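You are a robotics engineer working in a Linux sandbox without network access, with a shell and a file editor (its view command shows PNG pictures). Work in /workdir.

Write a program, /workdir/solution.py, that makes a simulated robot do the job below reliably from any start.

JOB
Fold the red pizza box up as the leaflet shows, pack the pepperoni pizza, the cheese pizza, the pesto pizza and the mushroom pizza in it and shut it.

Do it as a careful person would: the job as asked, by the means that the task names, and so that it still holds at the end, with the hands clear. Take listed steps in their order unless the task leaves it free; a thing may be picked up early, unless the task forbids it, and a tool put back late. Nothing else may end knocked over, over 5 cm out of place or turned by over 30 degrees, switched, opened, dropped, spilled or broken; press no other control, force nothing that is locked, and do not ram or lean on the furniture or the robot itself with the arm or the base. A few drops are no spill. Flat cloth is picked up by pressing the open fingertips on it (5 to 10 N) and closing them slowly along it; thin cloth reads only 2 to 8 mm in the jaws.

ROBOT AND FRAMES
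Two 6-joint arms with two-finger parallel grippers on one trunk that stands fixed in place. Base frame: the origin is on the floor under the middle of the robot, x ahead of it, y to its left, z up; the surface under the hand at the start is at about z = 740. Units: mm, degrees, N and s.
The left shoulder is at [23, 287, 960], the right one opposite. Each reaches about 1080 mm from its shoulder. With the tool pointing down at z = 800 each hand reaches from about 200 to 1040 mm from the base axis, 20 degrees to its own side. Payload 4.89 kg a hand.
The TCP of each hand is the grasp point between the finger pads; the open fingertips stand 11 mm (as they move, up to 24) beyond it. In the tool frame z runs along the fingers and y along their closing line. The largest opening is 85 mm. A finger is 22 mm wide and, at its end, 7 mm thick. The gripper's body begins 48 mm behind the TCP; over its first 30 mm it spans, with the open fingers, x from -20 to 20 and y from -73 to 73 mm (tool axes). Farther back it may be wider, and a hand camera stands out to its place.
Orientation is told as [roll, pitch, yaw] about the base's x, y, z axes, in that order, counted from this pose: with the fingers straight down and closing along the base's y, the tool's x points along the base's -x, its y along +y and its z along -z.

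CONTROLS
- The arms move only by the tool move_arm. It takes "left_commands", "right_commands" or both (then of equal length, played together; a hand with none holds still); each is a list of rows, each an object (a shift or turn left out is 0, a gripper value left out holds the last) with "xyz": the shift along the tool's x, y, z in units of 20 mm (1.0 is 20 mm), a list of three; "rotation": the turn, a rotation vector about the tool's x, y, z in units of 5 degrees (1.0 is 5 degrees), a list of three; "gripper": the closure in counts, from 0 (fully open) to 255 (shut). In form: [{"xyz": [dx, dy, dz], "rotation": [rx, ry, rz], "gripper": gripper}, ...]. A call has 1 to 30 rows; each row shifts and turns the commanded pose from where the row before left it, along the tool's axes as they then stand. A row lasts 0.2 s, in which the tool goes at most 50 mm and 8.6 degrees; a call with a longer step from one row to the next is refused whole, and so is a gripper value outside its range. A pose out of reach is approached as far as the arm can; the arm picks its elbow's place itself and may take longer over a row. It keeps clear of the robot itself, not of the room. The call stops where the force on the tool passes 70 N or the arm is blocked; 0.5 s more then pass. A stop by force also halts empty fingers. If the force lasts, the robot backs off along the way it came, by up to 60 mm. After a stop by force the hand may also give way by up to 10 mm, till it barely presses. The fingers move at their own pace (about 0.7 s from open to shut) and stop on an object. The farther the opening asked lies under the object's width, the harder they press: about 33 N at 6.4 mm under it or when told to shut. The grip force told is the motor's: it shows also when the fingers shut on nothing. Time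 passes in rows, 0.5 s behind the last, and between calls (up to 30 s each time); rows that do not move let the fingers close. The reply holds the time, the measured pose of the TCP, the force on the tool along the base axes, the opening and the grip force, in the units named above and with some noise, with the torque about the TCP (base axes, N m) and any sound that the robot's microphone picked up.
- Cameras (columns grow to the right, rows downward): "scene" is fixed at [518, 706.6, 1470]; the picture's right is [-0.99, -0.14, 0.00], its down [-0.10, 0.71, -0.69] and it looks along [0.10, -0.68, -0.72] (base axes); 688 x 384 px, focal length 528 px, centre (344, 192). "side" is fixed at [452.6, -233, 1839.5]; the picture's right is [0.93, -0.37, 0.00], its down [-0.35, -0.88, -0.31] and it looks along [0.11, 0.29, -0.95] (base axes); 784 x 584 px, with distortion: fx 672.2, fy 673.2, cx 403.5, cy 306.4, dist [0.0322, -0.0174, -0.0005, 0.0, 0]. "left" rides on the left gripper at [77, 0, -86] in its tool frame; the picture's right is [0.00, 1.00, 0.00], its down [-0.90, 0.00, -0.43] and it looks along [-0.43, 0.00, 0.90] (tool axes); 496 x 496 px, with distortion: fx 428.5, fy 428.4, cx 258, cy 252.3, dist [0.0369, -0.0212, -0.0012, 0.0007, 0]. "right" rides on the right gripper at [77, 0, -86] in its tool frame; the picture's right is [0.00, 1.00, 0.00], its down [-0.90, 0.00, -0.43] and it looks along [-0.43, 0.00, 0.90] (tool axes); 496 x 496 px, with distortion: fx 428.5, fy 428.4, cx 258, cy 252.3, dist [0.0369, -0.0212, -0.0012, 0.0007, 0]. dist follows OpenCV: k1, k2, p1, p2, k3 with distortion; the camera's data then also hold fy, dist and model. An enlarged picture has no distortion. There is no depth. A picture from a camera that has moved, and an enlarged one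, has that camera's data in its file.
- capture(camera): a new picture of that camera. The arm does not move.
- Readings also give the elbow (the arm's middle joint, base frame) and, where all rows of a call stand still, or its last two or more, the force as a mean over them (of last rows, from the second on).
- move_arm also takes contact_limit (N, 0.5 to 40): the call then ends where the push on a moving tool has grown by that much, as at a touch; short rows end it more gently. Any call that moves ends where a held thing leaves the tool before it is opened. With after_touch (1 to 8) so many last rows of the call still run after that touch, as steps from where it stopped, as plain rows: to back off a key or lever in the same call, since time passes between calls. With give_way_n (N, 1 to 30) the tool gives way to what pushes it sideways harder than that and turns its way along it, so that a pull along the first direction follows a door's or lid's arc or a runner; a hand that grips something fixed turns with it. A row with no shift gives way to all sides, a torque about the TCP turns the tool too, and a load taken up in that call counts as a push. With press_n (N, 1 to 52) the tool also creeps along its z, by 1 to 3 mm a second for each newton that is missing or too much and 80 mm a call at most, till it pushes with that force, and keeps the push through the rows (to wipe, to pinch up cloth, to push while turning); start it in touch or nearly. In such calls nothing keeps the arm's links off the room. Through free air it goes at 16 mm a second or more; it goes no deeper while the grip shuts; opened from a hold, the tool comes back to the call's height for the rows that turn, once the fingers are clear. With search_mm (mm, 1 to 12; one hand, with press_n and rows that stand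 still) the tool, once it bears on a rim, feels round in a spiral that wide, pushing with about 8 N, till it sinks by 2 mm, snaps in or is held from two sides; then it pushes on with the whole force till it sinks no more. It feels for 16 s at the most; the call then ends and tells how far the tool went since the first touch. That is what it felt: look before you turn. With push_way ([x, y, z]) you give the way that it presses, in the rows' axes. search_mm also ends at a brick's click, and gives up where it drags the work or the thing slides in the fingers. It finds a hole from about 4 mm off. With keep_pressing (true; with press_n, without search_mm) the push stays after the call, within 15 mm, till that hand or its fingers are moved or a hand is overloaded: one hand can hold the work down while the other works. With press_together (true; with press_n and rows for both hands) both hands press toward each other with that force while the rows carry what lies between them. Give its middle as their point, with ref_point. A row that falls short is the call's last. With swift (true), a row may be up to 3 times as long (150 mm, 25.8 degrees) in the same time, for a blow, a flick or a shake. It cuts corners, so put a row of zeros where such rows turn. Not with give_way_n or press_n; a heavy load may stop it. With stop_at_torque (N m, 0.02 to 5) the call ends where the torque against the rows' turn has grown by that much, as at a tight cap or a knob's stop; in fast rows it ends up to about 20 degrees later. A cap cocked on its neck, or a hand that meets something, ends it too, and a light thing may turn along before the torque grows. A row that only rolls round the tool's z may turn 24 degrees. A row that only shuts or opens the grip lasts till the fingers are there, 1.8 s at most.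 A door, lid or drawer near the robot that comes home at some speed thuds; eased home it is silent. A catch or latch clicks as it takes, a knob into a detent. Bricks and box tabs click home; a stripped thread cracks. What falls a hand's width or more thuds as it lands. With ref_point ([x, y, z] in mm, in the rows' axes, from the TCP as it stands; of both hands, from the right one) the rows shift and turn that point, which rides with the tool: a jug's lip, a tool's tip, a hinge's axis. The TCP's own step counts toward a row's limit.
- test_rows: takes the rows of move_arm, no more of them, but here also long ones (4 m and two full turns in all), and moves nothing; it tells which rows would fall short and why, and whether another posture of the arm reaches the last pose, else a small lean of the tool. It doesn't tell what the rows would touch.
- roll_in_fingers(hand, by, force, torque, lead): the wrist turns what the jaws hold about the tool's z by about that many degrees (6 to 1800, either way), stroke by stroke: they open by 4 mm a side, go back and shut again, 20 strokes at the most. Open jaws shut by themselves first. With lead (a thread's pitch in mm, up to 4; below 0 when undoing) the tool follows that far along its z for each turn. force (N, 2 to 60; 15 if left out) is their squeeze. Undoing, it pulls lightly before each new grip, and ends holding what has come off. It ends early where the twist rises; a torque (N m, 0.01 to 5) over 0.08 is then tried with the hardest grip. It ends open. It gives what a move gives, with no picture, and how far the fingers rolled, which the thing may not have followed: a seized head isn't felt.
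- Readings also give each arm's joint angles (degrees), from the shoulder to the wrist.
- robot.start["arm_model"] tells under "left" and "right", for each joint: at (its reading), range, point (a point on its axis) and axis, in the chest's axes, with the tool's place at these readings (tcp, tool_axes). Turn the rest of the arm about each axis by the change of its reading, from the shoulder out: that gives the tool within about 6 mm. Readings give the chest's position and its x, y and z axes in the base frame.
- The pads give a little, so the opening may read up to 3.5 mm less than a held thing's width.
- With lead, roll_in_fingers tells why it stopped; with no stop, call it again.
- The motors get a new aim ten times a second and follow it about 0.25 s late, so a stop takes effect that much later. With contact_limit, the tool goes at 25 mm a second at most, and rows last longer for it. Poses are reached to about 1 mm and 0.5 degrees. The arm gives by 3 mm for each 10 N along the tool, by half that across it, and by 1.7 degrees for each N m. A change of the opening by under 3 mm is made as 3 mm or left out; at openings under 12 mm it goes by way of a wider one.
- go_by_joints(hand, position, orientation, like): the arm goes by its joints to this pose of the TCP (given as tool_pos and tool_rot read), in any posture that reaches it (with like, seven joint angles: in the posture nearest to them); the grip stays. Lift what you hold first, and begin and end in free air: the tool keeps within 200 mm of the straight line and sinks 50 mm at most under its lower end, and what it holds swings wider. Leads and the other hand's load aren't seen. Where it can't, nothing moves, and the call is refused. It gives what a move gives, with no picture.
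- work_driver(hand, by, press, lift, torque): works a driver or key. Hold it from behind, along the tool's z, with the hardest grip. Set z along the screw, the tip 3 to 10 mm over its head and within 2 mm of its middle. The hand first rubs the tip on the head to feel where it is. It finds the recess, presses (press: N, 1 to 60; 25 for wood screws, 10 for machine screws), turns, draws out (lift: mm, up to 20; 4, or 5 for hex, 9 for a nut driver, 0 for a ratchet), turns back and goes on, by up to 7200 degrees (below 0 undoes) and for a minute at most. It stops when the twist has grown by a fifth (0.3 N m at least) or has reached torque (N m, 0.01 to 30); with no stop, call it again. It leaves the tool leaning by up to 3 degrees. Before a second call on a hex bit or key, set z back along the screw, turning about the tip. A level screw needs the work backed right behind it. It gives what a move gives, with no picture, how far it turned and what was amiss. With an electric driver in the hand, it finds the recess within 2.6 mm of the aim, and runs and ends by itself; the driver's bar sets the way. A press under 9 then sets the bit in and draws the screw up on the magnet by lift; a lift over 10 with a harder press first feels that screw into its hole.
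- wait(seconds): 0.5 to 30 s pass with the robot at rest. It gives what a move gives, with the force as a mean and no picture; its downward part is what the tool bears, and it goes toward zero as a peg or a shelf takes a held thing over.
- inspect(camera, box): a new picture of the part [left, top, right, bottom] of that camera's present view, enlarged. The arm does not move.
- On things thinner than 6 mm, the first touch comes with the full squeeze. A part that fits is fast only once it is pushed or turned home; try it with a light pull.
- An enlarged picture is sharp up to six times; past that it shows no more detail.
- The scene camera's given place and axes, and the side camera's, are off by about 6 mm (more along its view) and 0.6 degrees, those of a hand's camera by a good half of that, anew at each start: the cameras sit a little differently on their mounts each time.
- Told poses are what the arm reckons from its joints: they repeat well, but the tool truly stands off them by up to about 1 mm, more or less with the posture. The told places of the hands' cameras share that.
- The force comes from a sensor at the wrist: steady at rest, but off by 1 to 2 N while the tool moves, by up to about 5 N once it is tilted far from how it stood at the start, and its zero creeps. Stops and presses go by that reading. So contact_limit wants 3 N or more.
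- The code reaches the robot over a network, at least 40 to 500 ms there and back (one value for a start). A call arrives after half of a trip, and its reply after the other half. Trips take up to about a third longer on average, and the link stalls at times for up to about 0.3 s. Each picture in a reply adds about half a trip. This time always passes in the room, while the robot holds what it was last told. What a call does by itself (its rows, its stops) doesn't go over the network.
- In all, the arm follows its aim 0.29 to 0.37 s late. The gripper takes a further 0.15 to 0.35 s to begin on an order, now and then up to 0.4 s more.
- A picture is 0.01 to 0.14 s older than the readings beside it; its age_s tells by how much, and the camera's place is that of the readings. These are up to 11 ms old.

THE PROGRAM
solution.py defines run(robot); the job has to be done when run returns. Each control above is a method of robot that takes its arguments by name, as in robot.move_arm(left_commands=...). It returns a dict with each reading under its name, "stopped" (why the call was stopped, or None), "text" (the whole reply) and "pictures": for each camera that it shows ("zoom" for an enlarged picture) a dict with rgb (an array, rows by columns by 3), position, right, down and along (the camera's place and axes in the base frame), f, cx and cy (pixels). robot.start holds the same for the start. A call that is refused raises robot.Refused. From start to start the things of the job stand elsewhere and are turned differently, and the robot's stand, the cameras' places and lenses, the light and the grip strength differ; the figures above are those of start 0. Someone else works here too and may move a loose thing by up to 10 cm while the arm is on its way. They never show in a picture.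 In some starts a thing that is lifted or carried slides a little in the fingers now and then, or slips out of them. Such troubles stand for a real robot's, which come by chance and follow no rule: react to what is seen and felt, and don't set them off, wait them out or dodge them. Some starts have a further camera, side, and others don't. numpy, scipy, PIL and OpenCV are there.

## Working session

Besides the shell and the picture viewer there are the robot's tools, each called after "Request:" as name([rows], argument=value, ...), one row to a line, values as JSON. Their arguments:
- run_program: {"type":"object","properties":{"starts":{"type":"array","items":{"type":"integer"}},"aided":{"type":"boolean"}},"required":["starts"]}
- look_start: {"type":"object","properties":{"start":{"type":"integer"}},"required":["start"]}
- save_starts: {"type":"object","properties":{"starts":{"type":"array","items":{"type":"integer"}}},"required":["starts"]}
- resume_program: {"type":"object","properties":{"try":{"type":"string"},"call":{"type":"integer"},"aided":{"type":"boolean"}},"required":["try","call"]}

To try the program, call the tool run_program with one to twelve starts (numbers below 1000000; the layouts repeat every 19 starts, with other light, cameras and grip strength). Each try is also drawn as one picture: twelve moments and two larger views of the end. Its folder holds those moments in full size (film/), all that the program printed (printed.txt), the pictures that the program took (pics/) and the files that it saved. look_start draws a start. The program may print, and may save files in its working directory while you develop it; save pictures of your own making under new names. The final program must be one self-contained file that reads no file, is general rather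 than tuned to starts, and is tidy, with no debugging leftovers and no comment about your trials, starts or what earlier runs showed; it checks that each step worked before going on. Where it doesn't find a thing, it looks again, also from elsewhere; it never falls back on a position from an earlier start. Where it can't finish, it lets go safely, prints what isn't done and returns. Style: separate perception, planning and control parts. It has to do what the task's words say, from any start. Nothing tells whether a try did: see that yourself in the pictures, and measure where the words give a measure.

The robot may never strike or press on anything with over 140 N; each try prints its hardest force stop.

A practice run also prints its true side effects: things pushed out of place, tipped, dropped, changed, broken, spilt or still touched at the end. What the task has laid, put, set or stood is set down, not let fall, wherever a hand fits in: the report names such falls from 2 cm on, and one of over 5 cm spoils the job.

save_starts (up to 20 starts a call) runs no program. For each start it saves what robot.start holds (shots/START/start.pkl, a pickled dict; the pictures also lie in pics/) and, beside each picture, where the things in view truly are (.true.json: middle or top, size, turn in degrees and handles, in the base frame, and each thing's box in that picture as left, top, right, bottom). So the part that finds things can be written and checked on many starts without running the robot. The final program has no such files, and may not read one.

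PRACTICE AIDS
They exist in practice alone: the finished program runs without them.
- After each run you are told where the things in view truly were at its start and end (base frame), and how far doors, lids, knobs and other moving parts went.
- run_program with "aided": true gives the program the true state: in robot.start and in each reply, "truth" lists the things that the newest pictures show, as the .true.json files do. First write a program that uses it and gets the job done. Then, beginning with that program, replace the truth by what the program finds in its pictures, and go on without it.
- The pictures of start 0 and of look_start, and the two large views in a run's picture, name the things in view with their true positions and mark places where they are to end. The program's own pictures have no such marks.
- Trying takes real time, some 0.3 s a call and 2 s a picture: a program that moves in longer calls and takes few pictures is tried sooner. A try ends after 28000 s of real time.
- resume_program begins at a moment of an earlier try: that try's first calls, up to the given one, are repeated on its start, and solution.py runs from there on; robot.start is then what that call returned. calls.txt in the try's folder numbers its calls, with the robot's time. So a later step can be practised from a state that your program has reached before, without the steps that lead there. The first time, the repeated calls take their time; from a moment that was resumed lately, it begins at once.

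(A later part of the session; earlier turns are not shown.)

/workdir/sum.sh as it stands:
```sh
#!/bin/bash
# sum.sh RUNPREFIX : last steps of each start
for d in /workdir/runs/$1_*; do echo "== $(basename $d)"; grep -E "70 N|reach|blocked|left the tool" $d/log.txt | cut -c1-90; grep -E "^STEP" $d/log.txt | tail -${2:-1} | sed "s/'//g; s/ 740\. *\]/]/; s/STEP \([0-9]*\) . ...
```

```bash
cd /workdir && ./sum.sh 060 | grep -v "left the tool"
```

```text
== 060_start1
11 394 t 1094.1 [564.9 114. ] -1.5 {rs: 89, rbe: 89, bw: 87, rfe: 90, fw: 89, rw: 102, wt: 90, ls: 89, lid: 94, lbe: 89, iw: 89, lfe: 90, lw: 102, flap: 85}
The box is folded, packed and shut.
== 060_start2
11 384 t 1018.1 [596.1  38.8] -2.1 {bw: 87, rbe: 89, rs: 89, lid: 94, lbe: 89, rw: 88, ls: 89, lw: 91, fw: 89, rfe: 90, iw: 88, wt: 90, lfe: 90, flap: 85}
The box is folded, packed and shut.
== 060_start5
11 404 t 1056.4 [579.1  89.4] 0.5 {rw: 102, rbe: 89, lid: 94, flap: 86, bw: 87, rs: 89, lw: 98, lbe: 89, fw: 89, wt: 91, ls: 89, iw: 88, rfe: 90, lfe: 90}
The box is folded, packed and shut.
== 060_start6
11 401 t 1102.0 [599.1  31.7] 2.0 {lbe: 89, ls: 89, bw: 87, lw: 90, lfe: 90, lid: 94, fw: 89, wt: 90, rbe: 89, rs: 89, iw: 89, rfe: 90, rw: 88, flap: 85}
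The box is folded, packed and shut.
== 060_start7
11 410 t 1178.5 [589.9 141.3] -2.6 {rbe: 89, bw: 87, rs: 89, rw: 92, lid: 94, lbe: 89, rfe: 90, ls: 89, fw: 89, wt: 90, iw: 89, lfe: 90, lw: 94, flap: 86}
The box is folded, packed and shut.
== 060_start8
   # stopped in row 28 (right hand): the force on the tool passed its limit at 70 N (the r
0 0 t 0.0 [462.4 -62.4] -90.3 {}
Not done: laying the box ready, folding the sides, folding the back ears, folding the front ears, rolling the front wall, locking the front wall, raising the back wall, folding the lid's wings, folding the lid's flap, packing the pizzas, shutting the lid; the arm was stopped (stopped in row 30 (righ
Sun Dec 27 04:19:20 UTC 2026
```

```bash
cd /workdir && cat runs/060_start8/log.txt | sed "s/ \+/ /g" | cut -c1-200; grep -h "fold_wing l" runs/060_start[1256]/log.txt | grep -E "[lr]w.: 1[3-7]" | sed "s/ \+/ /g; s/'//g; s/fold_wing l//; s/box.*//" | cut -c1-120; grep -h "carry r" runs/060_start[12567]/log.txt | sed "s/ \+/ /g; s/.*\] \([0-9.]* [0-9.]*\) .*\(pep\|che\|pes\|mus\) \(\[[^]]*\]\).*/\1 \3/" | awk 'NR%4==0' | tr '\n' ';'
```

```text
STEP 0 laying the box ready call 0 t 0.0 [462.4 -62.4 740. ] -90.3 {}
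 FIT learn_seat err [-1.3 0.8] 0.2 sp [0.1 0.1 0. ] [84, 141, 200, 144, 93, 186] [-1.7 2.7 8.4 0.6 -0.2 -0.7]
 17 slide l [-127.1 149.8 57.8] [ 0.3 0.6 -0.2] 0.0 19.8 box [ 1.3 -0.8] -0.2
 18 slide r [ 102.1 -153.9 58.4] [ 0. -0.6 -0.6] 0.0 28.8 box [ 1.3 -0.8] -0.2
 FIT slide err [-0.4 1.7] 0.4 sp [0.3 0.2 0.1] [37] 
 20 slide l [-127.1 150. 9.8] [-0.1 0.3 -0.1] 0.0 19.4 r [ 102.3 -154.4 10.2] [ 0.2 -0.3 -0.2] 0.0 29.2 box [ 1.3 -0.8] -0.2
 # stopped in row 9 (left hand): the force on the tool changed by as much as was asked; the commanded pose now lies on the row's line, as far along as the tool got
 21 touch l [-127.3 150. 0.8] [-0.2 -0.4 0.5] 0.0 19.3 box [ 1.3 -0.8] -0.2
 # stopped in row 14 (right hand): the force on the tool changed by as much as was asked; the commanded pose now lies on the row's line, as far along as the tool got
 22 touch r [ 102.4 -154.4 -6.1] [ 0.2 -1. 0.3] 0.0 28.9 box [ 1.3 -0.8] -0.2
 # stopped in row 30 (right hand): the force on the tool passed its limit at 72 N (the readings are from after the stop); the commanded pose is now the measured one
 # stopped in row 28 (right hand): the force on the tool passed its limit at 70 N (the readings are from after the stop); the commanded pose is now the measured one
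 # stopped in row 25 (right hand): the force on the tool passed its limit at 72 N (the readings are from after the stop); the commanded pose is now the measured one
 # stopped in row 30 (right hand): the force on the tool passed its limit at 72 N (the readings are from after the stop); the commanded pose is now the measured one
 26 slide l [-125.6 139.8 0.8] [-0.9 -2.6 4.4] 0.0 19.6 r [ 96.4 -152. -5.3] [ 2.2 -10. 16.4] 4.1 0.0 box [ 1.3 -0.8] -0.2
 236  [-74.2 199.9 127.7] [-4.6 -3.6 0.7] 15.6 2.3 {lid: -2, lw: 143} 
 237  [-74.5 199.4 127.8] [-3.6 -4.3 -0.2] 13.7 9.5 {bw: 48, lw: 149} 
 238  [-73.8 200.1 126.6] [-2.6 -3.9 -0.2] 7.2 17.7 {bw: 53, lid: -8, lw: 172, flap: -2} 
 260  [ 74.3 197.6 130.8] [ 5.1 -3.4 1.2] 21.2 2.1 {rw: 131} 
 261  [ 74. 199.7 128.4] [ 3.6 -3.6 0. ] 16.4 8.5 {rw: 143, lid: -2} 
 262  [ 73.7 199.8 128.2] [ 3.5 -3.6 -0.2] 14.0 9.1 {rw: 150} 
 263  [ 73.7 199.3 127.7] [ 3. -3. -0.3] 7.5 17.1 {bw: 53, rw: 172, lid: -7} 
 222  [-73. 198.1 129.8] [-5.6 1. -1. ] 21.6 3.7 {lw: 132} 
 223  [-72. 200.3 127.8] [-4.2 1.3 -1.9] 16.0 2.9 {lid: -2, lw: 146} 
 224  [-71.9 200.3 127.5] [-3.8 1.5 -1.6] 12.0 3.7 {lw: 158} 
 247  [ 73.6 200.4 126.6] [ 2. 0.6 -2.1] 16.8 7.7 {lid: -2, rw: 142} 
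 249  [ 73.8 199.7 126.5] [ 2.2 0.8 -2. ] 12.3 7.6 {bw: 48, rw: 156} 
 246  [-74.1 200.3 125.5] [-8.4 2.9 0.7] 16.3 6.8 {lid: -2, lw: 142} 
 247  [-73.4 200.6 125.1] [-7. 3. 0.4] 13.9 8.7 {bw: 48, lw: 148} 
 248  [-73.2 199.8 125.4] [-6.9 2.4 -0.9] 8.8 6.3 {lid: -5, flap: -2, bw: 50, lw: 167} 
 270  [ 75.3 197.4 127.8] [ 2.9 2.3 -0.7] 21.2 1.4 {rw: 130} 
 271  [ 74.2 199.8 125.7] [0.5 3.6 0.1] 16.3 7.3 {rw: 142, lid: -2} 
 272  [ 73.8 199.8 125.5] [ 0.3 3. -0.6] 13.9 9.2 {rw: 150, bw: 48} 
 273  [ 73.7 199.2 124.8] [ 0. 3.5 -0.8] 7.7 17.1 {rw: 172, lid: -8, flap: -3, bw: 53} 
 244  [-73.1 201.4 128.4] [-3.1 -4.2 0.1] 15.7 3.0 {lw: 144, lid: -2} 
 245  [-72.8 201.5 128.1] [-2.8 -4.2 0.4] 12.7 8.4 {lw: 152} 
 269  [ 73.6 205.7 123.2] [ 3.6 -3. 0.9] 16.7 5.1 {lid: -2, rw: 141} 
 270  [ 73.8 205.6 122.9] [ 2.3 -3.8 0.3] 12.4 5.3 {bw: 46, rw: 153} 
51.2 17.8 [ -0.3 -0.4 -16.3];52.0 16.4 [ -1.1 -0.6 -15.8];52.0 18.4 [ -0.1 -0.5 -15. ];51.6 18.2 [ -1.1 -0.7 -15.3];51.6 6.0 [ 1. 0.3 -15.5];52.0 20.3 [ 0.7 0.1 -16.6];52.0 20.8 [ -0.5 -1.2 -15.9];52.0 21.0 [ 0. -0.3 -16. ];51.7 17.8 [ -0.8 -1.2 -16.6];52.0 17.7 [ -1.3 -1.4 -15.5];52.0 18.3 [ -0.2 -1.2 -15.2];51.7 18.2 [ -0.4 -0.4 -14.5];52.1 15.8 [ 0.2 0.6 -14.9];52.1 16.2 [ 0.1 -0.4 -15.1];52.1 16.0 [ 1.1 0.5 -15.4];52.1 16.4 [ 0.8 0.5 -15.7];51.9 16.6 [ 0.2 0.8 -25.4];51.6 16.7 [ 0.7 1.1 -16.1];51.3 16.3 [ 0.2 0.6 -15. ];51.6 21.4 [ 0.6 1.3 -16. ];
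```

View /workdir/runs/060_start8/film.png

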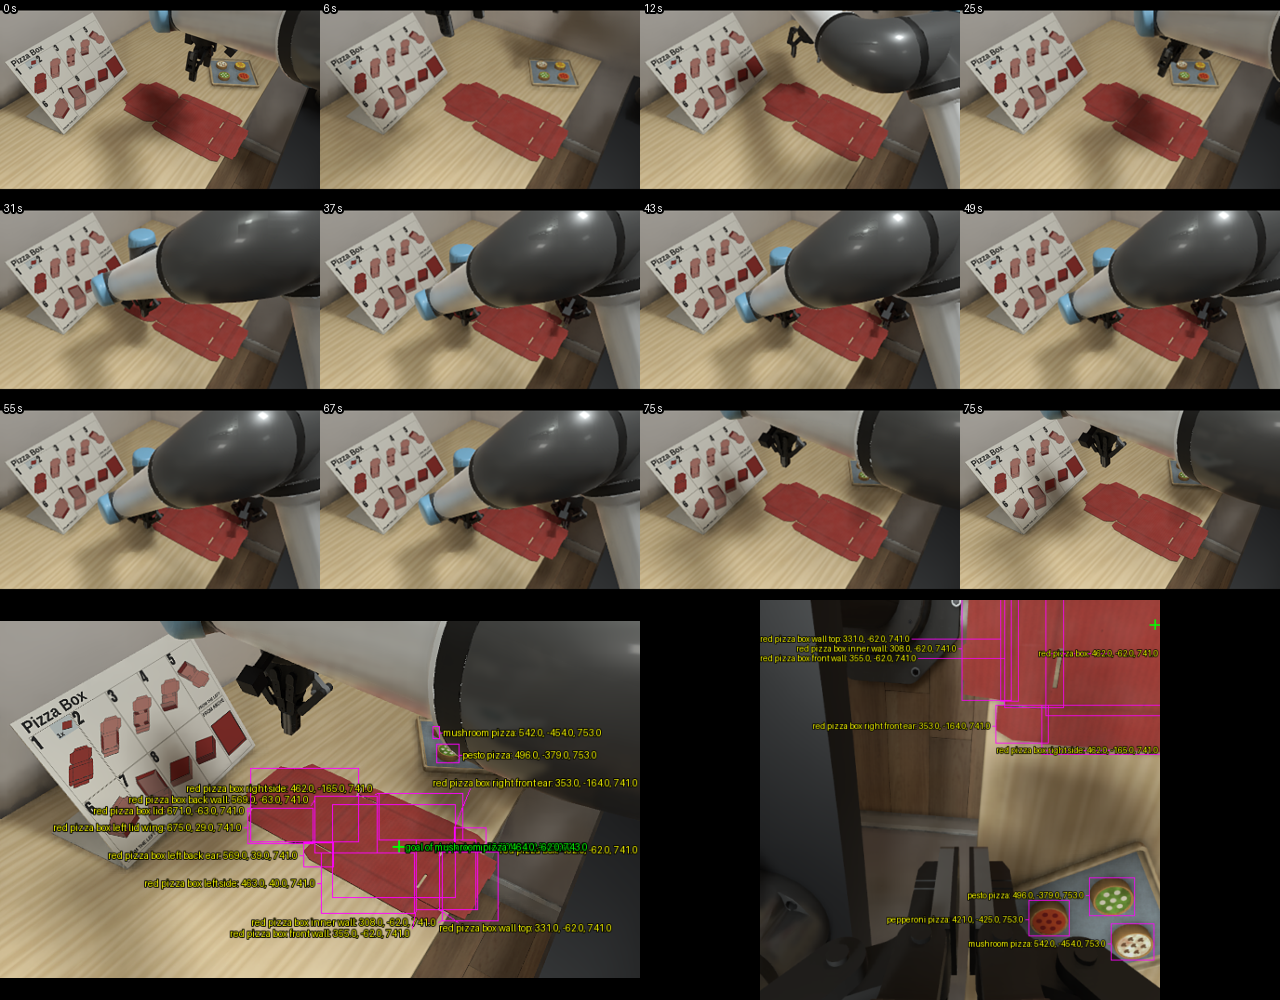

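```bash
cd /workdir && wc -l src/*.py && cat src/10_geometry.py src/20_model.py
```

```text
   93 src/10_geometry.py
   82 src/20_model.py
  261 src/30_vision.py
  352 src/40_planning.py
  166 src/50_control.py
  580 src/60_job.py
 1534 total
"""Fold the red pizza box as its leaflet shows, pack the four pizzas in it and shut it.

One hand pins the card to the table while the other folds.  Creases spring back to
about 0.6 of the angle they were bent to, so panels that must stand by themselves are
bent well past square.  The lid's flap is left springy: tucked in, it holds the lid shut.

Parts: geometry, box model, perception, planning, control, the job.  Units: mm, degrees, N.
"""
import re
from collections import namedtuple

import cv2
import numpy as np
from scipy import ndimage
from scipy.spatial.transform import Rotation

# ======================================================================================
# Geometry
# ======================================================================================

HANDS = ("left", "right")
OWN_SIDE = {"left": 1, "right": -1}
X, Y, Z = np.eye(3)
DOWN = np.diag([-1.0, 1.0, -1.0])       # tool axes: fingers down, closing along y
SHUT = 0.0                              # opening that asks for fully shut fingers
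FINGER_HALF = 11.0                      # half the width of a finger
CAMERA_AT = np.array([77.0, 0.0, -86.0])
CAMERA_ALONG = np.array([-0.43, 0.0, 0.903])

# A waypoint of a hand; opening (mm) and step (mm a row) may be left out.
Pose = namedtuple("Pose", "pos rot opening step", defaults=(None, None))


class Trouble(Exception):
    """A step cannot be finished."""


def vec(*parts):
    return np.array(parts, float)


def cos_sin(angle):
    return np.cos(np.radians(angle)), np.sin(np.radians(angle))


def turn(axis, angle):
    return Rotation.from_rotvec(np.radians(angle) * np.asarray(axis, float)).as_matrix()


def wrap(angle):
    return (angle + 180.0) % 360.0 - 180.0


def sweep(start, end, step):
    """Values after start up to end, evenly spaced and at most step apart."""
    return np.linspace(start, end, max(1, int(np.ceil(abs(end - start) / step))) + 1)[1:]


def tip_reach(opening):
    """How far the fingertips stand beyond the TCP; the fingers swing on 57 mm links."""
    return 24.0 - 57.0 * (0.9945 - np.sqrt(1.0 - ((opening / 2.0 - 6.0) / 57.0) ** 2))


def fingertip(x=0.0, side=0, opening=SHUT):
    """A point of the fingertips in the tool frame; side picks the finger at +y or -y."""
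    return vec(x, side * opening / 2.0, tip_reach(opening) if opening else 24.0)


class Frame:
    """An upright frame on the table: the origin and a turn about z."""

    def __init__(self, origin, yaw):
        self.origin, self.yaw, self.axes = np.array(origin, float), float(yaw), turn(Z, yaw)

    def to_base(self, points):
        return self.origin + np.asarray(points, float) @ self.axes.T

    def to_local(self, points):
        return (np.asarray(points, float) - self.origin) @ self.axes

    def place(self, point, rot, tool_point=fingertip(), opening=None, step=None):
        """The pose that puts tool_point on point, with the tool's axes rot (in this frame)."""
        rot = self.axes @ rot
        return Pose(self.to_base(point) - rot @ tool_point, rot, opening, step)


def camera_pose(target, distance, yaw=0.0, tilt=0.0, opening=None):
    """The pose whose hand camera has target a little above the middle of its picture."""
    rot = turn(Z, yaw) @ turn(Y, tilt) @ DOWN
    sight = rot @ turn(Y, 9.0) @ CAMERA_ALONG
    return Pose(target - distance * sight - rot @ CAMERA_AT, rot, opening)


# ======================================================================================
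# Box model: x to the right, y toward the lid, origin on the table under the box's floor
# ======================================================================================

CARD = 2.6                  # thickness; the creases lie halfway through it
SKIN = CARD / 2.0
SIDE_X, SIDE_HEIGHT = 81.5, 41.0
EAR_Y = 83.3
WALL_Y, WALL_HEIGHT = 86.6, 40.9
LID_HALF, LID_LENGTH = 77.0, 163.0
WING_WIDTH, FLAP_WIDTH = 32.0, 32.0
INNER_WALL_Y = -79.4        # where the front wall's inner half stands once it is locked

# A panel turns up about its crease (a point on it) and reaches from there along way.
Panel = namedtuple("Panel", "parent crease way outline")


def _mirrored(half):
    return half + [(-x, y) for x, y in reversed(half)]


def _blank():
    lid, flap = WALL_Y + WALL_HEIGHT, WALL_Y + WALL_HEIGHT + LID_LENGTH
    panels = {
        "floor": Panel(None, (0, 0), (0, 1), _mirrored([(SIDE_X, -WALL_Y), (SIDE_X, WALL_Y)])),
        "front wall": Panel("floor", (0, -WALL_Y), (0, -1), _mirrored([(80, -WALL_Y), (80, -lid)])),
        "wall top": Panel("front wall", (0, -lid), (0, -1), _mirrored([(79, -lid), (79, -134.6)])),
        "inner wall": Panel("wall top", (0, -134.6), (0, -1), _mirrored(
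            [(79, -134.6), (76, -173), (62, -173), (62, -176), (28, -176), (28, -173)])),
        "back wall": Panel("floor", (0, WALL_Y), (0, 1), _mirrored([(80, WALL_Y), (80, lid)])),
        "lid": Panel("back wall", (0, lid), (0, 1), _mirrored([(LID_HALF, lid), (LID_HALF, flap)])),
        "flap": Panel("lid", (0, flap), (0, 1), _mirrored([(71.3, flap), (60, 322.5)])),
    }
    for hand in HANDS:
        s = -OWN_SIDE[hand]

        def add(name, parent, crease, way, outline):
            panels[hand + " " + name] = Panel(parent, (s * crease[0], crease[1]),
                                              (s * way[0], way[1]), [(s * x, y) for x, y in outline])

        add("side", "floor", (SIDE_X, 0), (1, 0),
            [(SIDE_X, -EAR_Y), (122, -EAR_Y), (122, EAR_Y), (SIDE_X, EAR_Y)])
        add("back ear", hand + " side", (0, EAR_Y), (0, 1),
            [(84.5, EAR_Y), (120, EAR_Y), (120, 111.8), (110, 131.8), (84.5, 131.8)])
        add("front ear", hand + " side", (0, -EAR_Y), (0, -1),
            [(84.5, -EAR_Y), (120, -EAR_Y), (120, -115.7), (110, -135.7), (84.5, -135.7)])
        add("wing", "lid", (LID_HALF, 0), (1, 0),
            [(LID_HALF, 134), (88, 139), (100, 152.5), (109, 170), (109, 270.7), (LID_HALF, 283.3)])
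    return panels


PANELS = _blank()


class Box:
    """Where the box stands and how far each crease is bent (0 is flat)."""

    def __init__(self, frame, bends=None):
        self.frame = frame
        self.bends = dict(bends or {})

    def changed(self, names, change):
        """A copy, moved by change[:3] (x, y, yaw) and bent by the rest at the named creases."""
        frame = Frame(self.frame.origin + [change[0], change[1], 0.0], self.frame.yaw + change[2])
        bent = {name: self.bends.get(name, 0.0) + by for name, by in zip(names, change[3:])}
        return Box(frame, {**self.bends, **bent})

    def placements(self):
        """For each panel the (rotation, shift) from the flat blank's mid-plane to the base."""
        placed = {None: (self.frame.axes, self.frame.to_base(SKIN * Z))}
        for name, panel in PANELS.items():
            rot, shift = placed[panel.parent]
            crease = vec(*panel.crease, 0)
            bend = turn(vec(panel.way[1], -panel.way[0], 0), self.bends.get(name, 0.0))
            placed[name] = (rot @ bend, shift + rot @ (crease - bend @ crease))
        return placed

    def outlines(self, height=0.0):
        """The corners of every panel in the base frame, this far above its mid-plane."""
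        placed = self.placements()
        return [vec(*[(x, y, height) for x, y in panel.outline]) @ placed[name][0].T + placed[name][1]
                for name, panel in PANELS.items()]
```

```bash
cd /workdir && cat src/30_vision.py
```

```text
# ======================================================================================
# Perception
# ======================================================================================

WOOD = vec(1.15, 1.0, 0.76)     # the table's colour, by which each picture is balanced
EDGE_REDNESS = 0.15             # halfway between table and card
SEAT_SPREAD = vec(4, 4, 5, 0.4, 0.4, 0.4)       # how far off a hand's camera may be seated


class View:
    """A picture sorted by colour, and its camera; seat corrects the camera's given pose."""

    def __init__(self, picture, seat):
        self.camera, self.seat = picture, seat
        self.axes = np.column_stack([picture[key] for key in ("right", "down", "along")])
        rgb = cv2.GaussianBlur(picture["rgb"].astype(np.float32), (0, 0), 0.6) + 1.0
        self.shape = rgb.shape[:2]
        self.lit = rgb.max(axis=2) > 50.0
        tint = rgb / rgb[..., 1:2]
        wooden = self.lit & (np.abs(tint / WOOD - 1.0).max(axis=2) < 0.1)
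        rgb /= np.median(tint[wooden], axis=0) if wooden.mean() > 0.05 else WOOD
        red, green, blue = rgb.transpose(2, 0, 1)
        self.light = green
        self.redness = (red - green) / (red + green)
        self.blueness = (blue - green) / (blue + green)
        self.card = self.lit & (self.redness > 0.25) & (self.blueness > -0.02)
        self.table = self.lit & (np.abs(self.redness) < 0.055) & (np.abs(self.blueness) < 0.07)
        self.tray = (self.redness < -0.03) & (self.blueness > 0.1)

    def project(self, points, seat=None):
        """Pixels (column, row) of points in the base frame."""
        seat, camera = self.seat if seat is None else seat, self.camera
        local = (points - camera["position"]) @ self.axes - seat[:3]
        local = local @ Rotation.from_rotvec(seat[3:], degrees=True).as_matrix()
        ray = np.clip(local[..., :2] / np.maximum(local[..., 2:], 1.0), -2.0, 2.0)
        u, v = ray[..., 0], ray[..., 1]
        k1, k2, p1, p2, k3 = camera.get("dist", [0.0] * 5)
        r2 = np.minimum(u * u + v * v, 1.0)
        gain = 1.0 + r2 * (k1 + r2 * (k2 + r2 * k3))
        u, v = (u * gain + 2 * p1 * u * v + p2 * (r2 + 2 * u * u),
                v * gain + 2 * p2 * u * v + p1 * (r2 + 2 * v * v))
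        return np.stack([camera["cx"] + camera["f"] * u,
                         camera["cy"] + camera.get("fy", camera["f"]) * v], axis=-1) - 0.5

    def shows(self, kind, points):
        """Whether this kind of surface (card, table or tray) is seen at these points."""
        return sample(getattr(self, kind), self.project(points)) > 0.5

    def silhouette(self, box):
        mask = np.zeros(self.shape, np.uint8)
        for face in box.outlines(SKIN) + box.outlines(-SKIN):
            corners = np.linspace(face, np.roll(face, -1, axis=0), 4, endpoint=False, axis=1)
            pixels = self.project(corners.reshape(-1, 3))
            cv2.fillPoly(mask, [np.round(16 * pixels).astype(np.int32)], 1, shift=4)
        return mask.astype(bool)


def sample(image, pixels):
    """The image's values at these (column, row) places; zero outside."""
    return ndimage.map_coordinates(image.astype(np.float32), [pixels[..., 1], pixels[..., 0]], order=1)


def _edge_marks():
    """Marks along every panel's edges: the panel's name, the mark and the edge's direction."""
    marks = []
    for name, panel in PANELS.items():
        corners = vec(*[(x, y, 0) for x, y in panel.outline])
        for start, end in zip(corners, np.roll(corners, -1, axis=0)):
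            length = np.linalg.norm(end - start)
            way = (end - start) / length
            marks += [(name, start + along * way, way) for along in np.arange(4.0, length - 3.0, 5.0)]
    return [np.array(column) for column in zip(*marks)]


MARK_PANEL, MARK_POINT, MARK_WAY = _edge_marks()


def place_marks(box, panels, points):
    placed, result = box.placements(), np.zeros_like(points)
    for name in set(panels):
        result[panels == name] = points[panels == name] @ placed[name][0].T + placed[name][1]
    return result


Edges = namedtuple("Edges", "panels points normals seen")


def match_edges(view, box, reach):
    """Pairs the marks on the box's silhouette with the nearest edge between card and table."""
    top, bottom, ahead = (view.project(place_marks(box, MARK_PANEL, MARK_POINT + shift))
                          for shift in (SKIN * Z, -SKIN * Z, SKIN * Z + MARK_WAY))
    normals = (ahead - top)[:, ::-1] * [1.0, -1.0]
    normals /= np.linalg.norm(normals, axis=1, keepdims=True) + 1e-9
    mask = view.silhouette(box)
    normals *= np.where(sample(mask, top + 4 * normals) > 0.5, -1.0, 1.0)[:, None]
    face = np.where(np.sum((top - bottom) * normals, axis=1) > 0, 1.0, -1.0)
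    pixels = np.where(face[:, None] > 0, top, bottom)

    def along_normals(image, steps):
        return sample(image, pixels[:, None] + steps[None, :, None] * normals[:, None])

    on_rim = ((along_normals(mask, vec(2, 4, 6)).max(axis=1) < 0.5)
              & (along_normals(mask, vec(-2, -4)).min(axis=1) > 0.5))
    steps = np.arange(-reach - 4.0, reach + 4.1)
    excess = along_normals(view.redness, steps) - EDGE_REDNESS
    inner, outer = excess[:, 3:-4], excess[:, 4:-3]
    crossing = ((inner >= 0) & (outer < 0) & (along_normals(view.card, steps)[:, :-7] > 0.5)
                & (along_normals(view.table, steps)[:, 7:] > 0.5))
    offsets = np.where(crossing, steps[3:-4] + inner / np.maximum(inner - outer, 1e-6), np.inf)
    nearest = offsets[np.arange(len(offsets)), np.abs(offsets).argmin(axis=1)]
    good = on_rim & np.isfinite(nearest)
    return Edges(MARK_PANEL[good], (MARK_POINT + SKIN * face[:, None] * Z)[good], normals[good],
                 pixels[good] + nearest[good, None] * normals[good])


def agreement(views, box):
    """By how many pixels the box covers more card than bare table."""
    masks = [view.silhouette(box) for view in views]
    return sum(int(view.card[mask].sum()) - int(view.table[mask].sum()) for view, mask in zip(views, masks))


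def rough_fit(views, box, creases=(), loose=True):
    """Walks the named creases, and a loose box's place, to where it agrees best with the views."""
    units = np.diag([1.0, 1.0, 0.3] + [0.7] * len(creases))[0 if loose else 3:]
    best = agreement(views, box)
    for size in (24, 12, 6, 3):
        before = None
        while best != before:
            before = best
            for unit in [*units, *-units]:
                trial = box.changed(creases, size * unit)
                if (value := agreement(views, trial)) > best + 15 * size:
                    best, box = value, trial
    return box


# spread: the standard errors of x, y, yaw and the bends; support: matched marks in each view.
Fit = namedtuple("Fit", "box seat spread support")


def fit_box(views, box, creases=(), loose=True, learn_seat=False):
    """Fits the named creases, a loose box's place and, if asked, the camera's seat to the views."""
    count = 3 + len(creases)
    prior = np.concatenate([vec(30, 30, 10) if loose else np.full(3, 0.01), np.full(len(creases), 15.0),
                            SEAT_SPREAD if learn_seat else []])

    def misses(values, edges):
        moved, seat = box.changed(creases, values[:count]), values[count:] if learn_seat else None
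        return [np.sum((view.project(place_marks(moved, e.panels, e.points), seat) - e.seen)
                       * e.normals, axis=1) for view, e in zip(views, edges)]

    values = np.zeros(len(prior))
    for reach in (20, 14, 9, 6, 4, 3, 3):
        edges = [match_edges(view, box.changed(creases, values[:count]), reach) for view in views]
        miss = np.concatenate(misses(values, edges))
        slope = np.column_stack([(np.concatenate(misses(values + 0.05 * unit, edges)) - miss) / 0.05
                                 for unit in np.eye(len(prior))])
        step = np.zeros(len(prior))
        for scale in (reach / 2.0, reach / 3.0, reach / 4.0):
            weight = 1.0 / (1.0 + ((miss + slope @ step) / scale) ** 2)
            firmness = (slope.T * weight) @ slope + np.diag(prior ** -2.0)
            step = -np.linalg.solve(firmness, (slope.T * weight) @ miss + values / prior ** 2)
        values += step
        if learn_seat:
            for view in views:
                view.seat = values[count:].copy()
    support = [int(np.sum(np.abs(miss) < 1.2)) for miss in misses(values, edges)]
    return Fit(box.changed(creases, values[:count]), views[0].seat,
               np.sqrt(np.diag(np.linalg.inv(firmness)))[:count], support)


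class TableMap:
    """What the pictures show on the table's plane, on a grid in the base frame."""

    CELL = 4.0
    CORNER = vec(100, -720)
    SIZE = (270, 370)

    def __init__(self, views, height):
        self.height = height
        cells = np.stack(np.meshgrid(*map(np.arange, self.SIZE), indexing="ij"), axis=-1)
        points = self.point(cells)
        self.card, self.table = (np.any([view.shows(kind, points) for view in views], axis=0)
                                 for kind in ("card", "table"))

    def point(self, cells):
        flat = self.CORNER + self.CELL * np.asarray(cells, float)
        return np.concatenate([flat, np.full(flat.shape[:-1] + (1,), self.height)], axis=-1)

    def cells(self, points):
        return (points[..., :2] - self.CORNER) / self.CELL

    def footprint(self, box):
        mask = np.zeros(self.SIZE, np.uint8)
        for face in box.outlines():
            cv2.fillPoly(mask, [np.round(self.cells(face)[:, ::-1]).astype(np.int32)], 1)
        return mask.astype(bool)

    def find_blank(self):
        """The flat blank that best explains the red cells, and the share of it that is seen."""
        evidence = self.card.astype(np.float32) - self.table
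        half, best = 88, (-np.inf, None)
        padded = np.pad(evidence, half)
        for yaw in np.arange(-180.0, 180.0, 3.0):
            shape = self.footprint(Box(Frame(self.point((half, half)), yaw)))[:2 * half + 1, :2 * half + 1]
            pattern = 2.0 * shape - ndimage.maximum_filter(shape, 9)
            _, score, _, (column, row) = cv2.minMaxLoc(
                cv2.matchTemplate(padded, pattern.astype(np.float32), cv2.TM_CCORR))
            if score > best[0]:
                best = (score, Box(Frame(self.point((row, column)), yaw)))
        return best[1], self.card[self.footprint(best[1])].mean()

    def clearance(self, box):
        """For each cell, the distance to anything that is neither bare table nor this box."""
        free = self.table | ndimage.binary_dilation(self.footprint(box), iterations=2)
        free = ndimage.binary_opening(free | ~ndimage.binary_opening(~free), iterations=2)
        return self.CELL * (ndimage.distance_transform_edt(free) - ndimage.distance_transform_edt(~free))


PIZZA_WIDTH, PIZZA_HEIGHT = 52.0, 16.0
TRAY_FLOOR = 5.0
CRUST = vec(0.06, -0.11)        # redness and blueness

# glow: the log of how much lighter than the crust it is; slack: the worst match that counts.
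Topping = namedtuple("Topping", "colour glow slack")
TOPPINGS = {"pepperoni": Topping(vec(0.36, -0.07), -0.3, 0.075),
            "cheese": Topping(vec(0.03, -0.33), 0.45, 0.06),
            "pesto": Topping(vec(-0.16, -0.18), 0.15, 0.06),
            "mushroom": Topping(vec(-0.03, 0.055), 0.55, 0.024)}


def find_pizzas(view, middle, span):
    """The middles of the pizzas' tops that are seen within span of middle, on its level."""
    offsets = np.arange(-span, span + 1.0)
    points = middle + np.stack(np.meshgrid(offsets, offsets, [0.0], indexing="ij"), axis=-1)[:, :, 0]
    pixels = view.project(points)
    colour = np.dstack([sample(view.redness, pixels), sample(view.blueness, pixels)])
    colour[sample(view.lit, pixels) < 0.5] = (-0.1, 0.25)
    shade = np.log(sample(view.light, pixels) + 1.0)
    radius = np.hypot(*np.mgrid[-26:27, -26:27])

    def mean(image, inner, outer):
        ring = ((radius >= inner) & (radius <= outer)).astype(np.float32)
        return cv2.filter2D(image, -1, ring / ring.sum())

    crust, border = (22.5, 25.0), (17.5, 20.5)
    no_crust = mean(((colour - CRUST) ** 2).sum(axis=2), *crust)
    glow, inside = mean(shade, *border) - mean(shade, *crust), mean(colour, 0.0, 20.0)
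    found = {}
    for name, topping in TOPPINGS.items():
        cost = (no_crust + mean(((colour - topping.colour) ** 2).sum(axis=2), *border)
                + 3.0 * ((inside - topping.colour) ** 2).sum(axis=2) + 0.1 * (glow - topping.glow) ** 2)
        best = np.unravel_index(cost.argmin(), cost.shape)
        if cost[best] < topping.slack:
            found[name] = points[best]
    return found


def on_tray(view, top):
    ring = vec(*[(36 * c, 36 * s, -PIZZA_HEIGHT) for c, s in map(cos_sin, range(0, 360, 10))])
    return view.shows("tray", top + ring).mean() > 0.33
```

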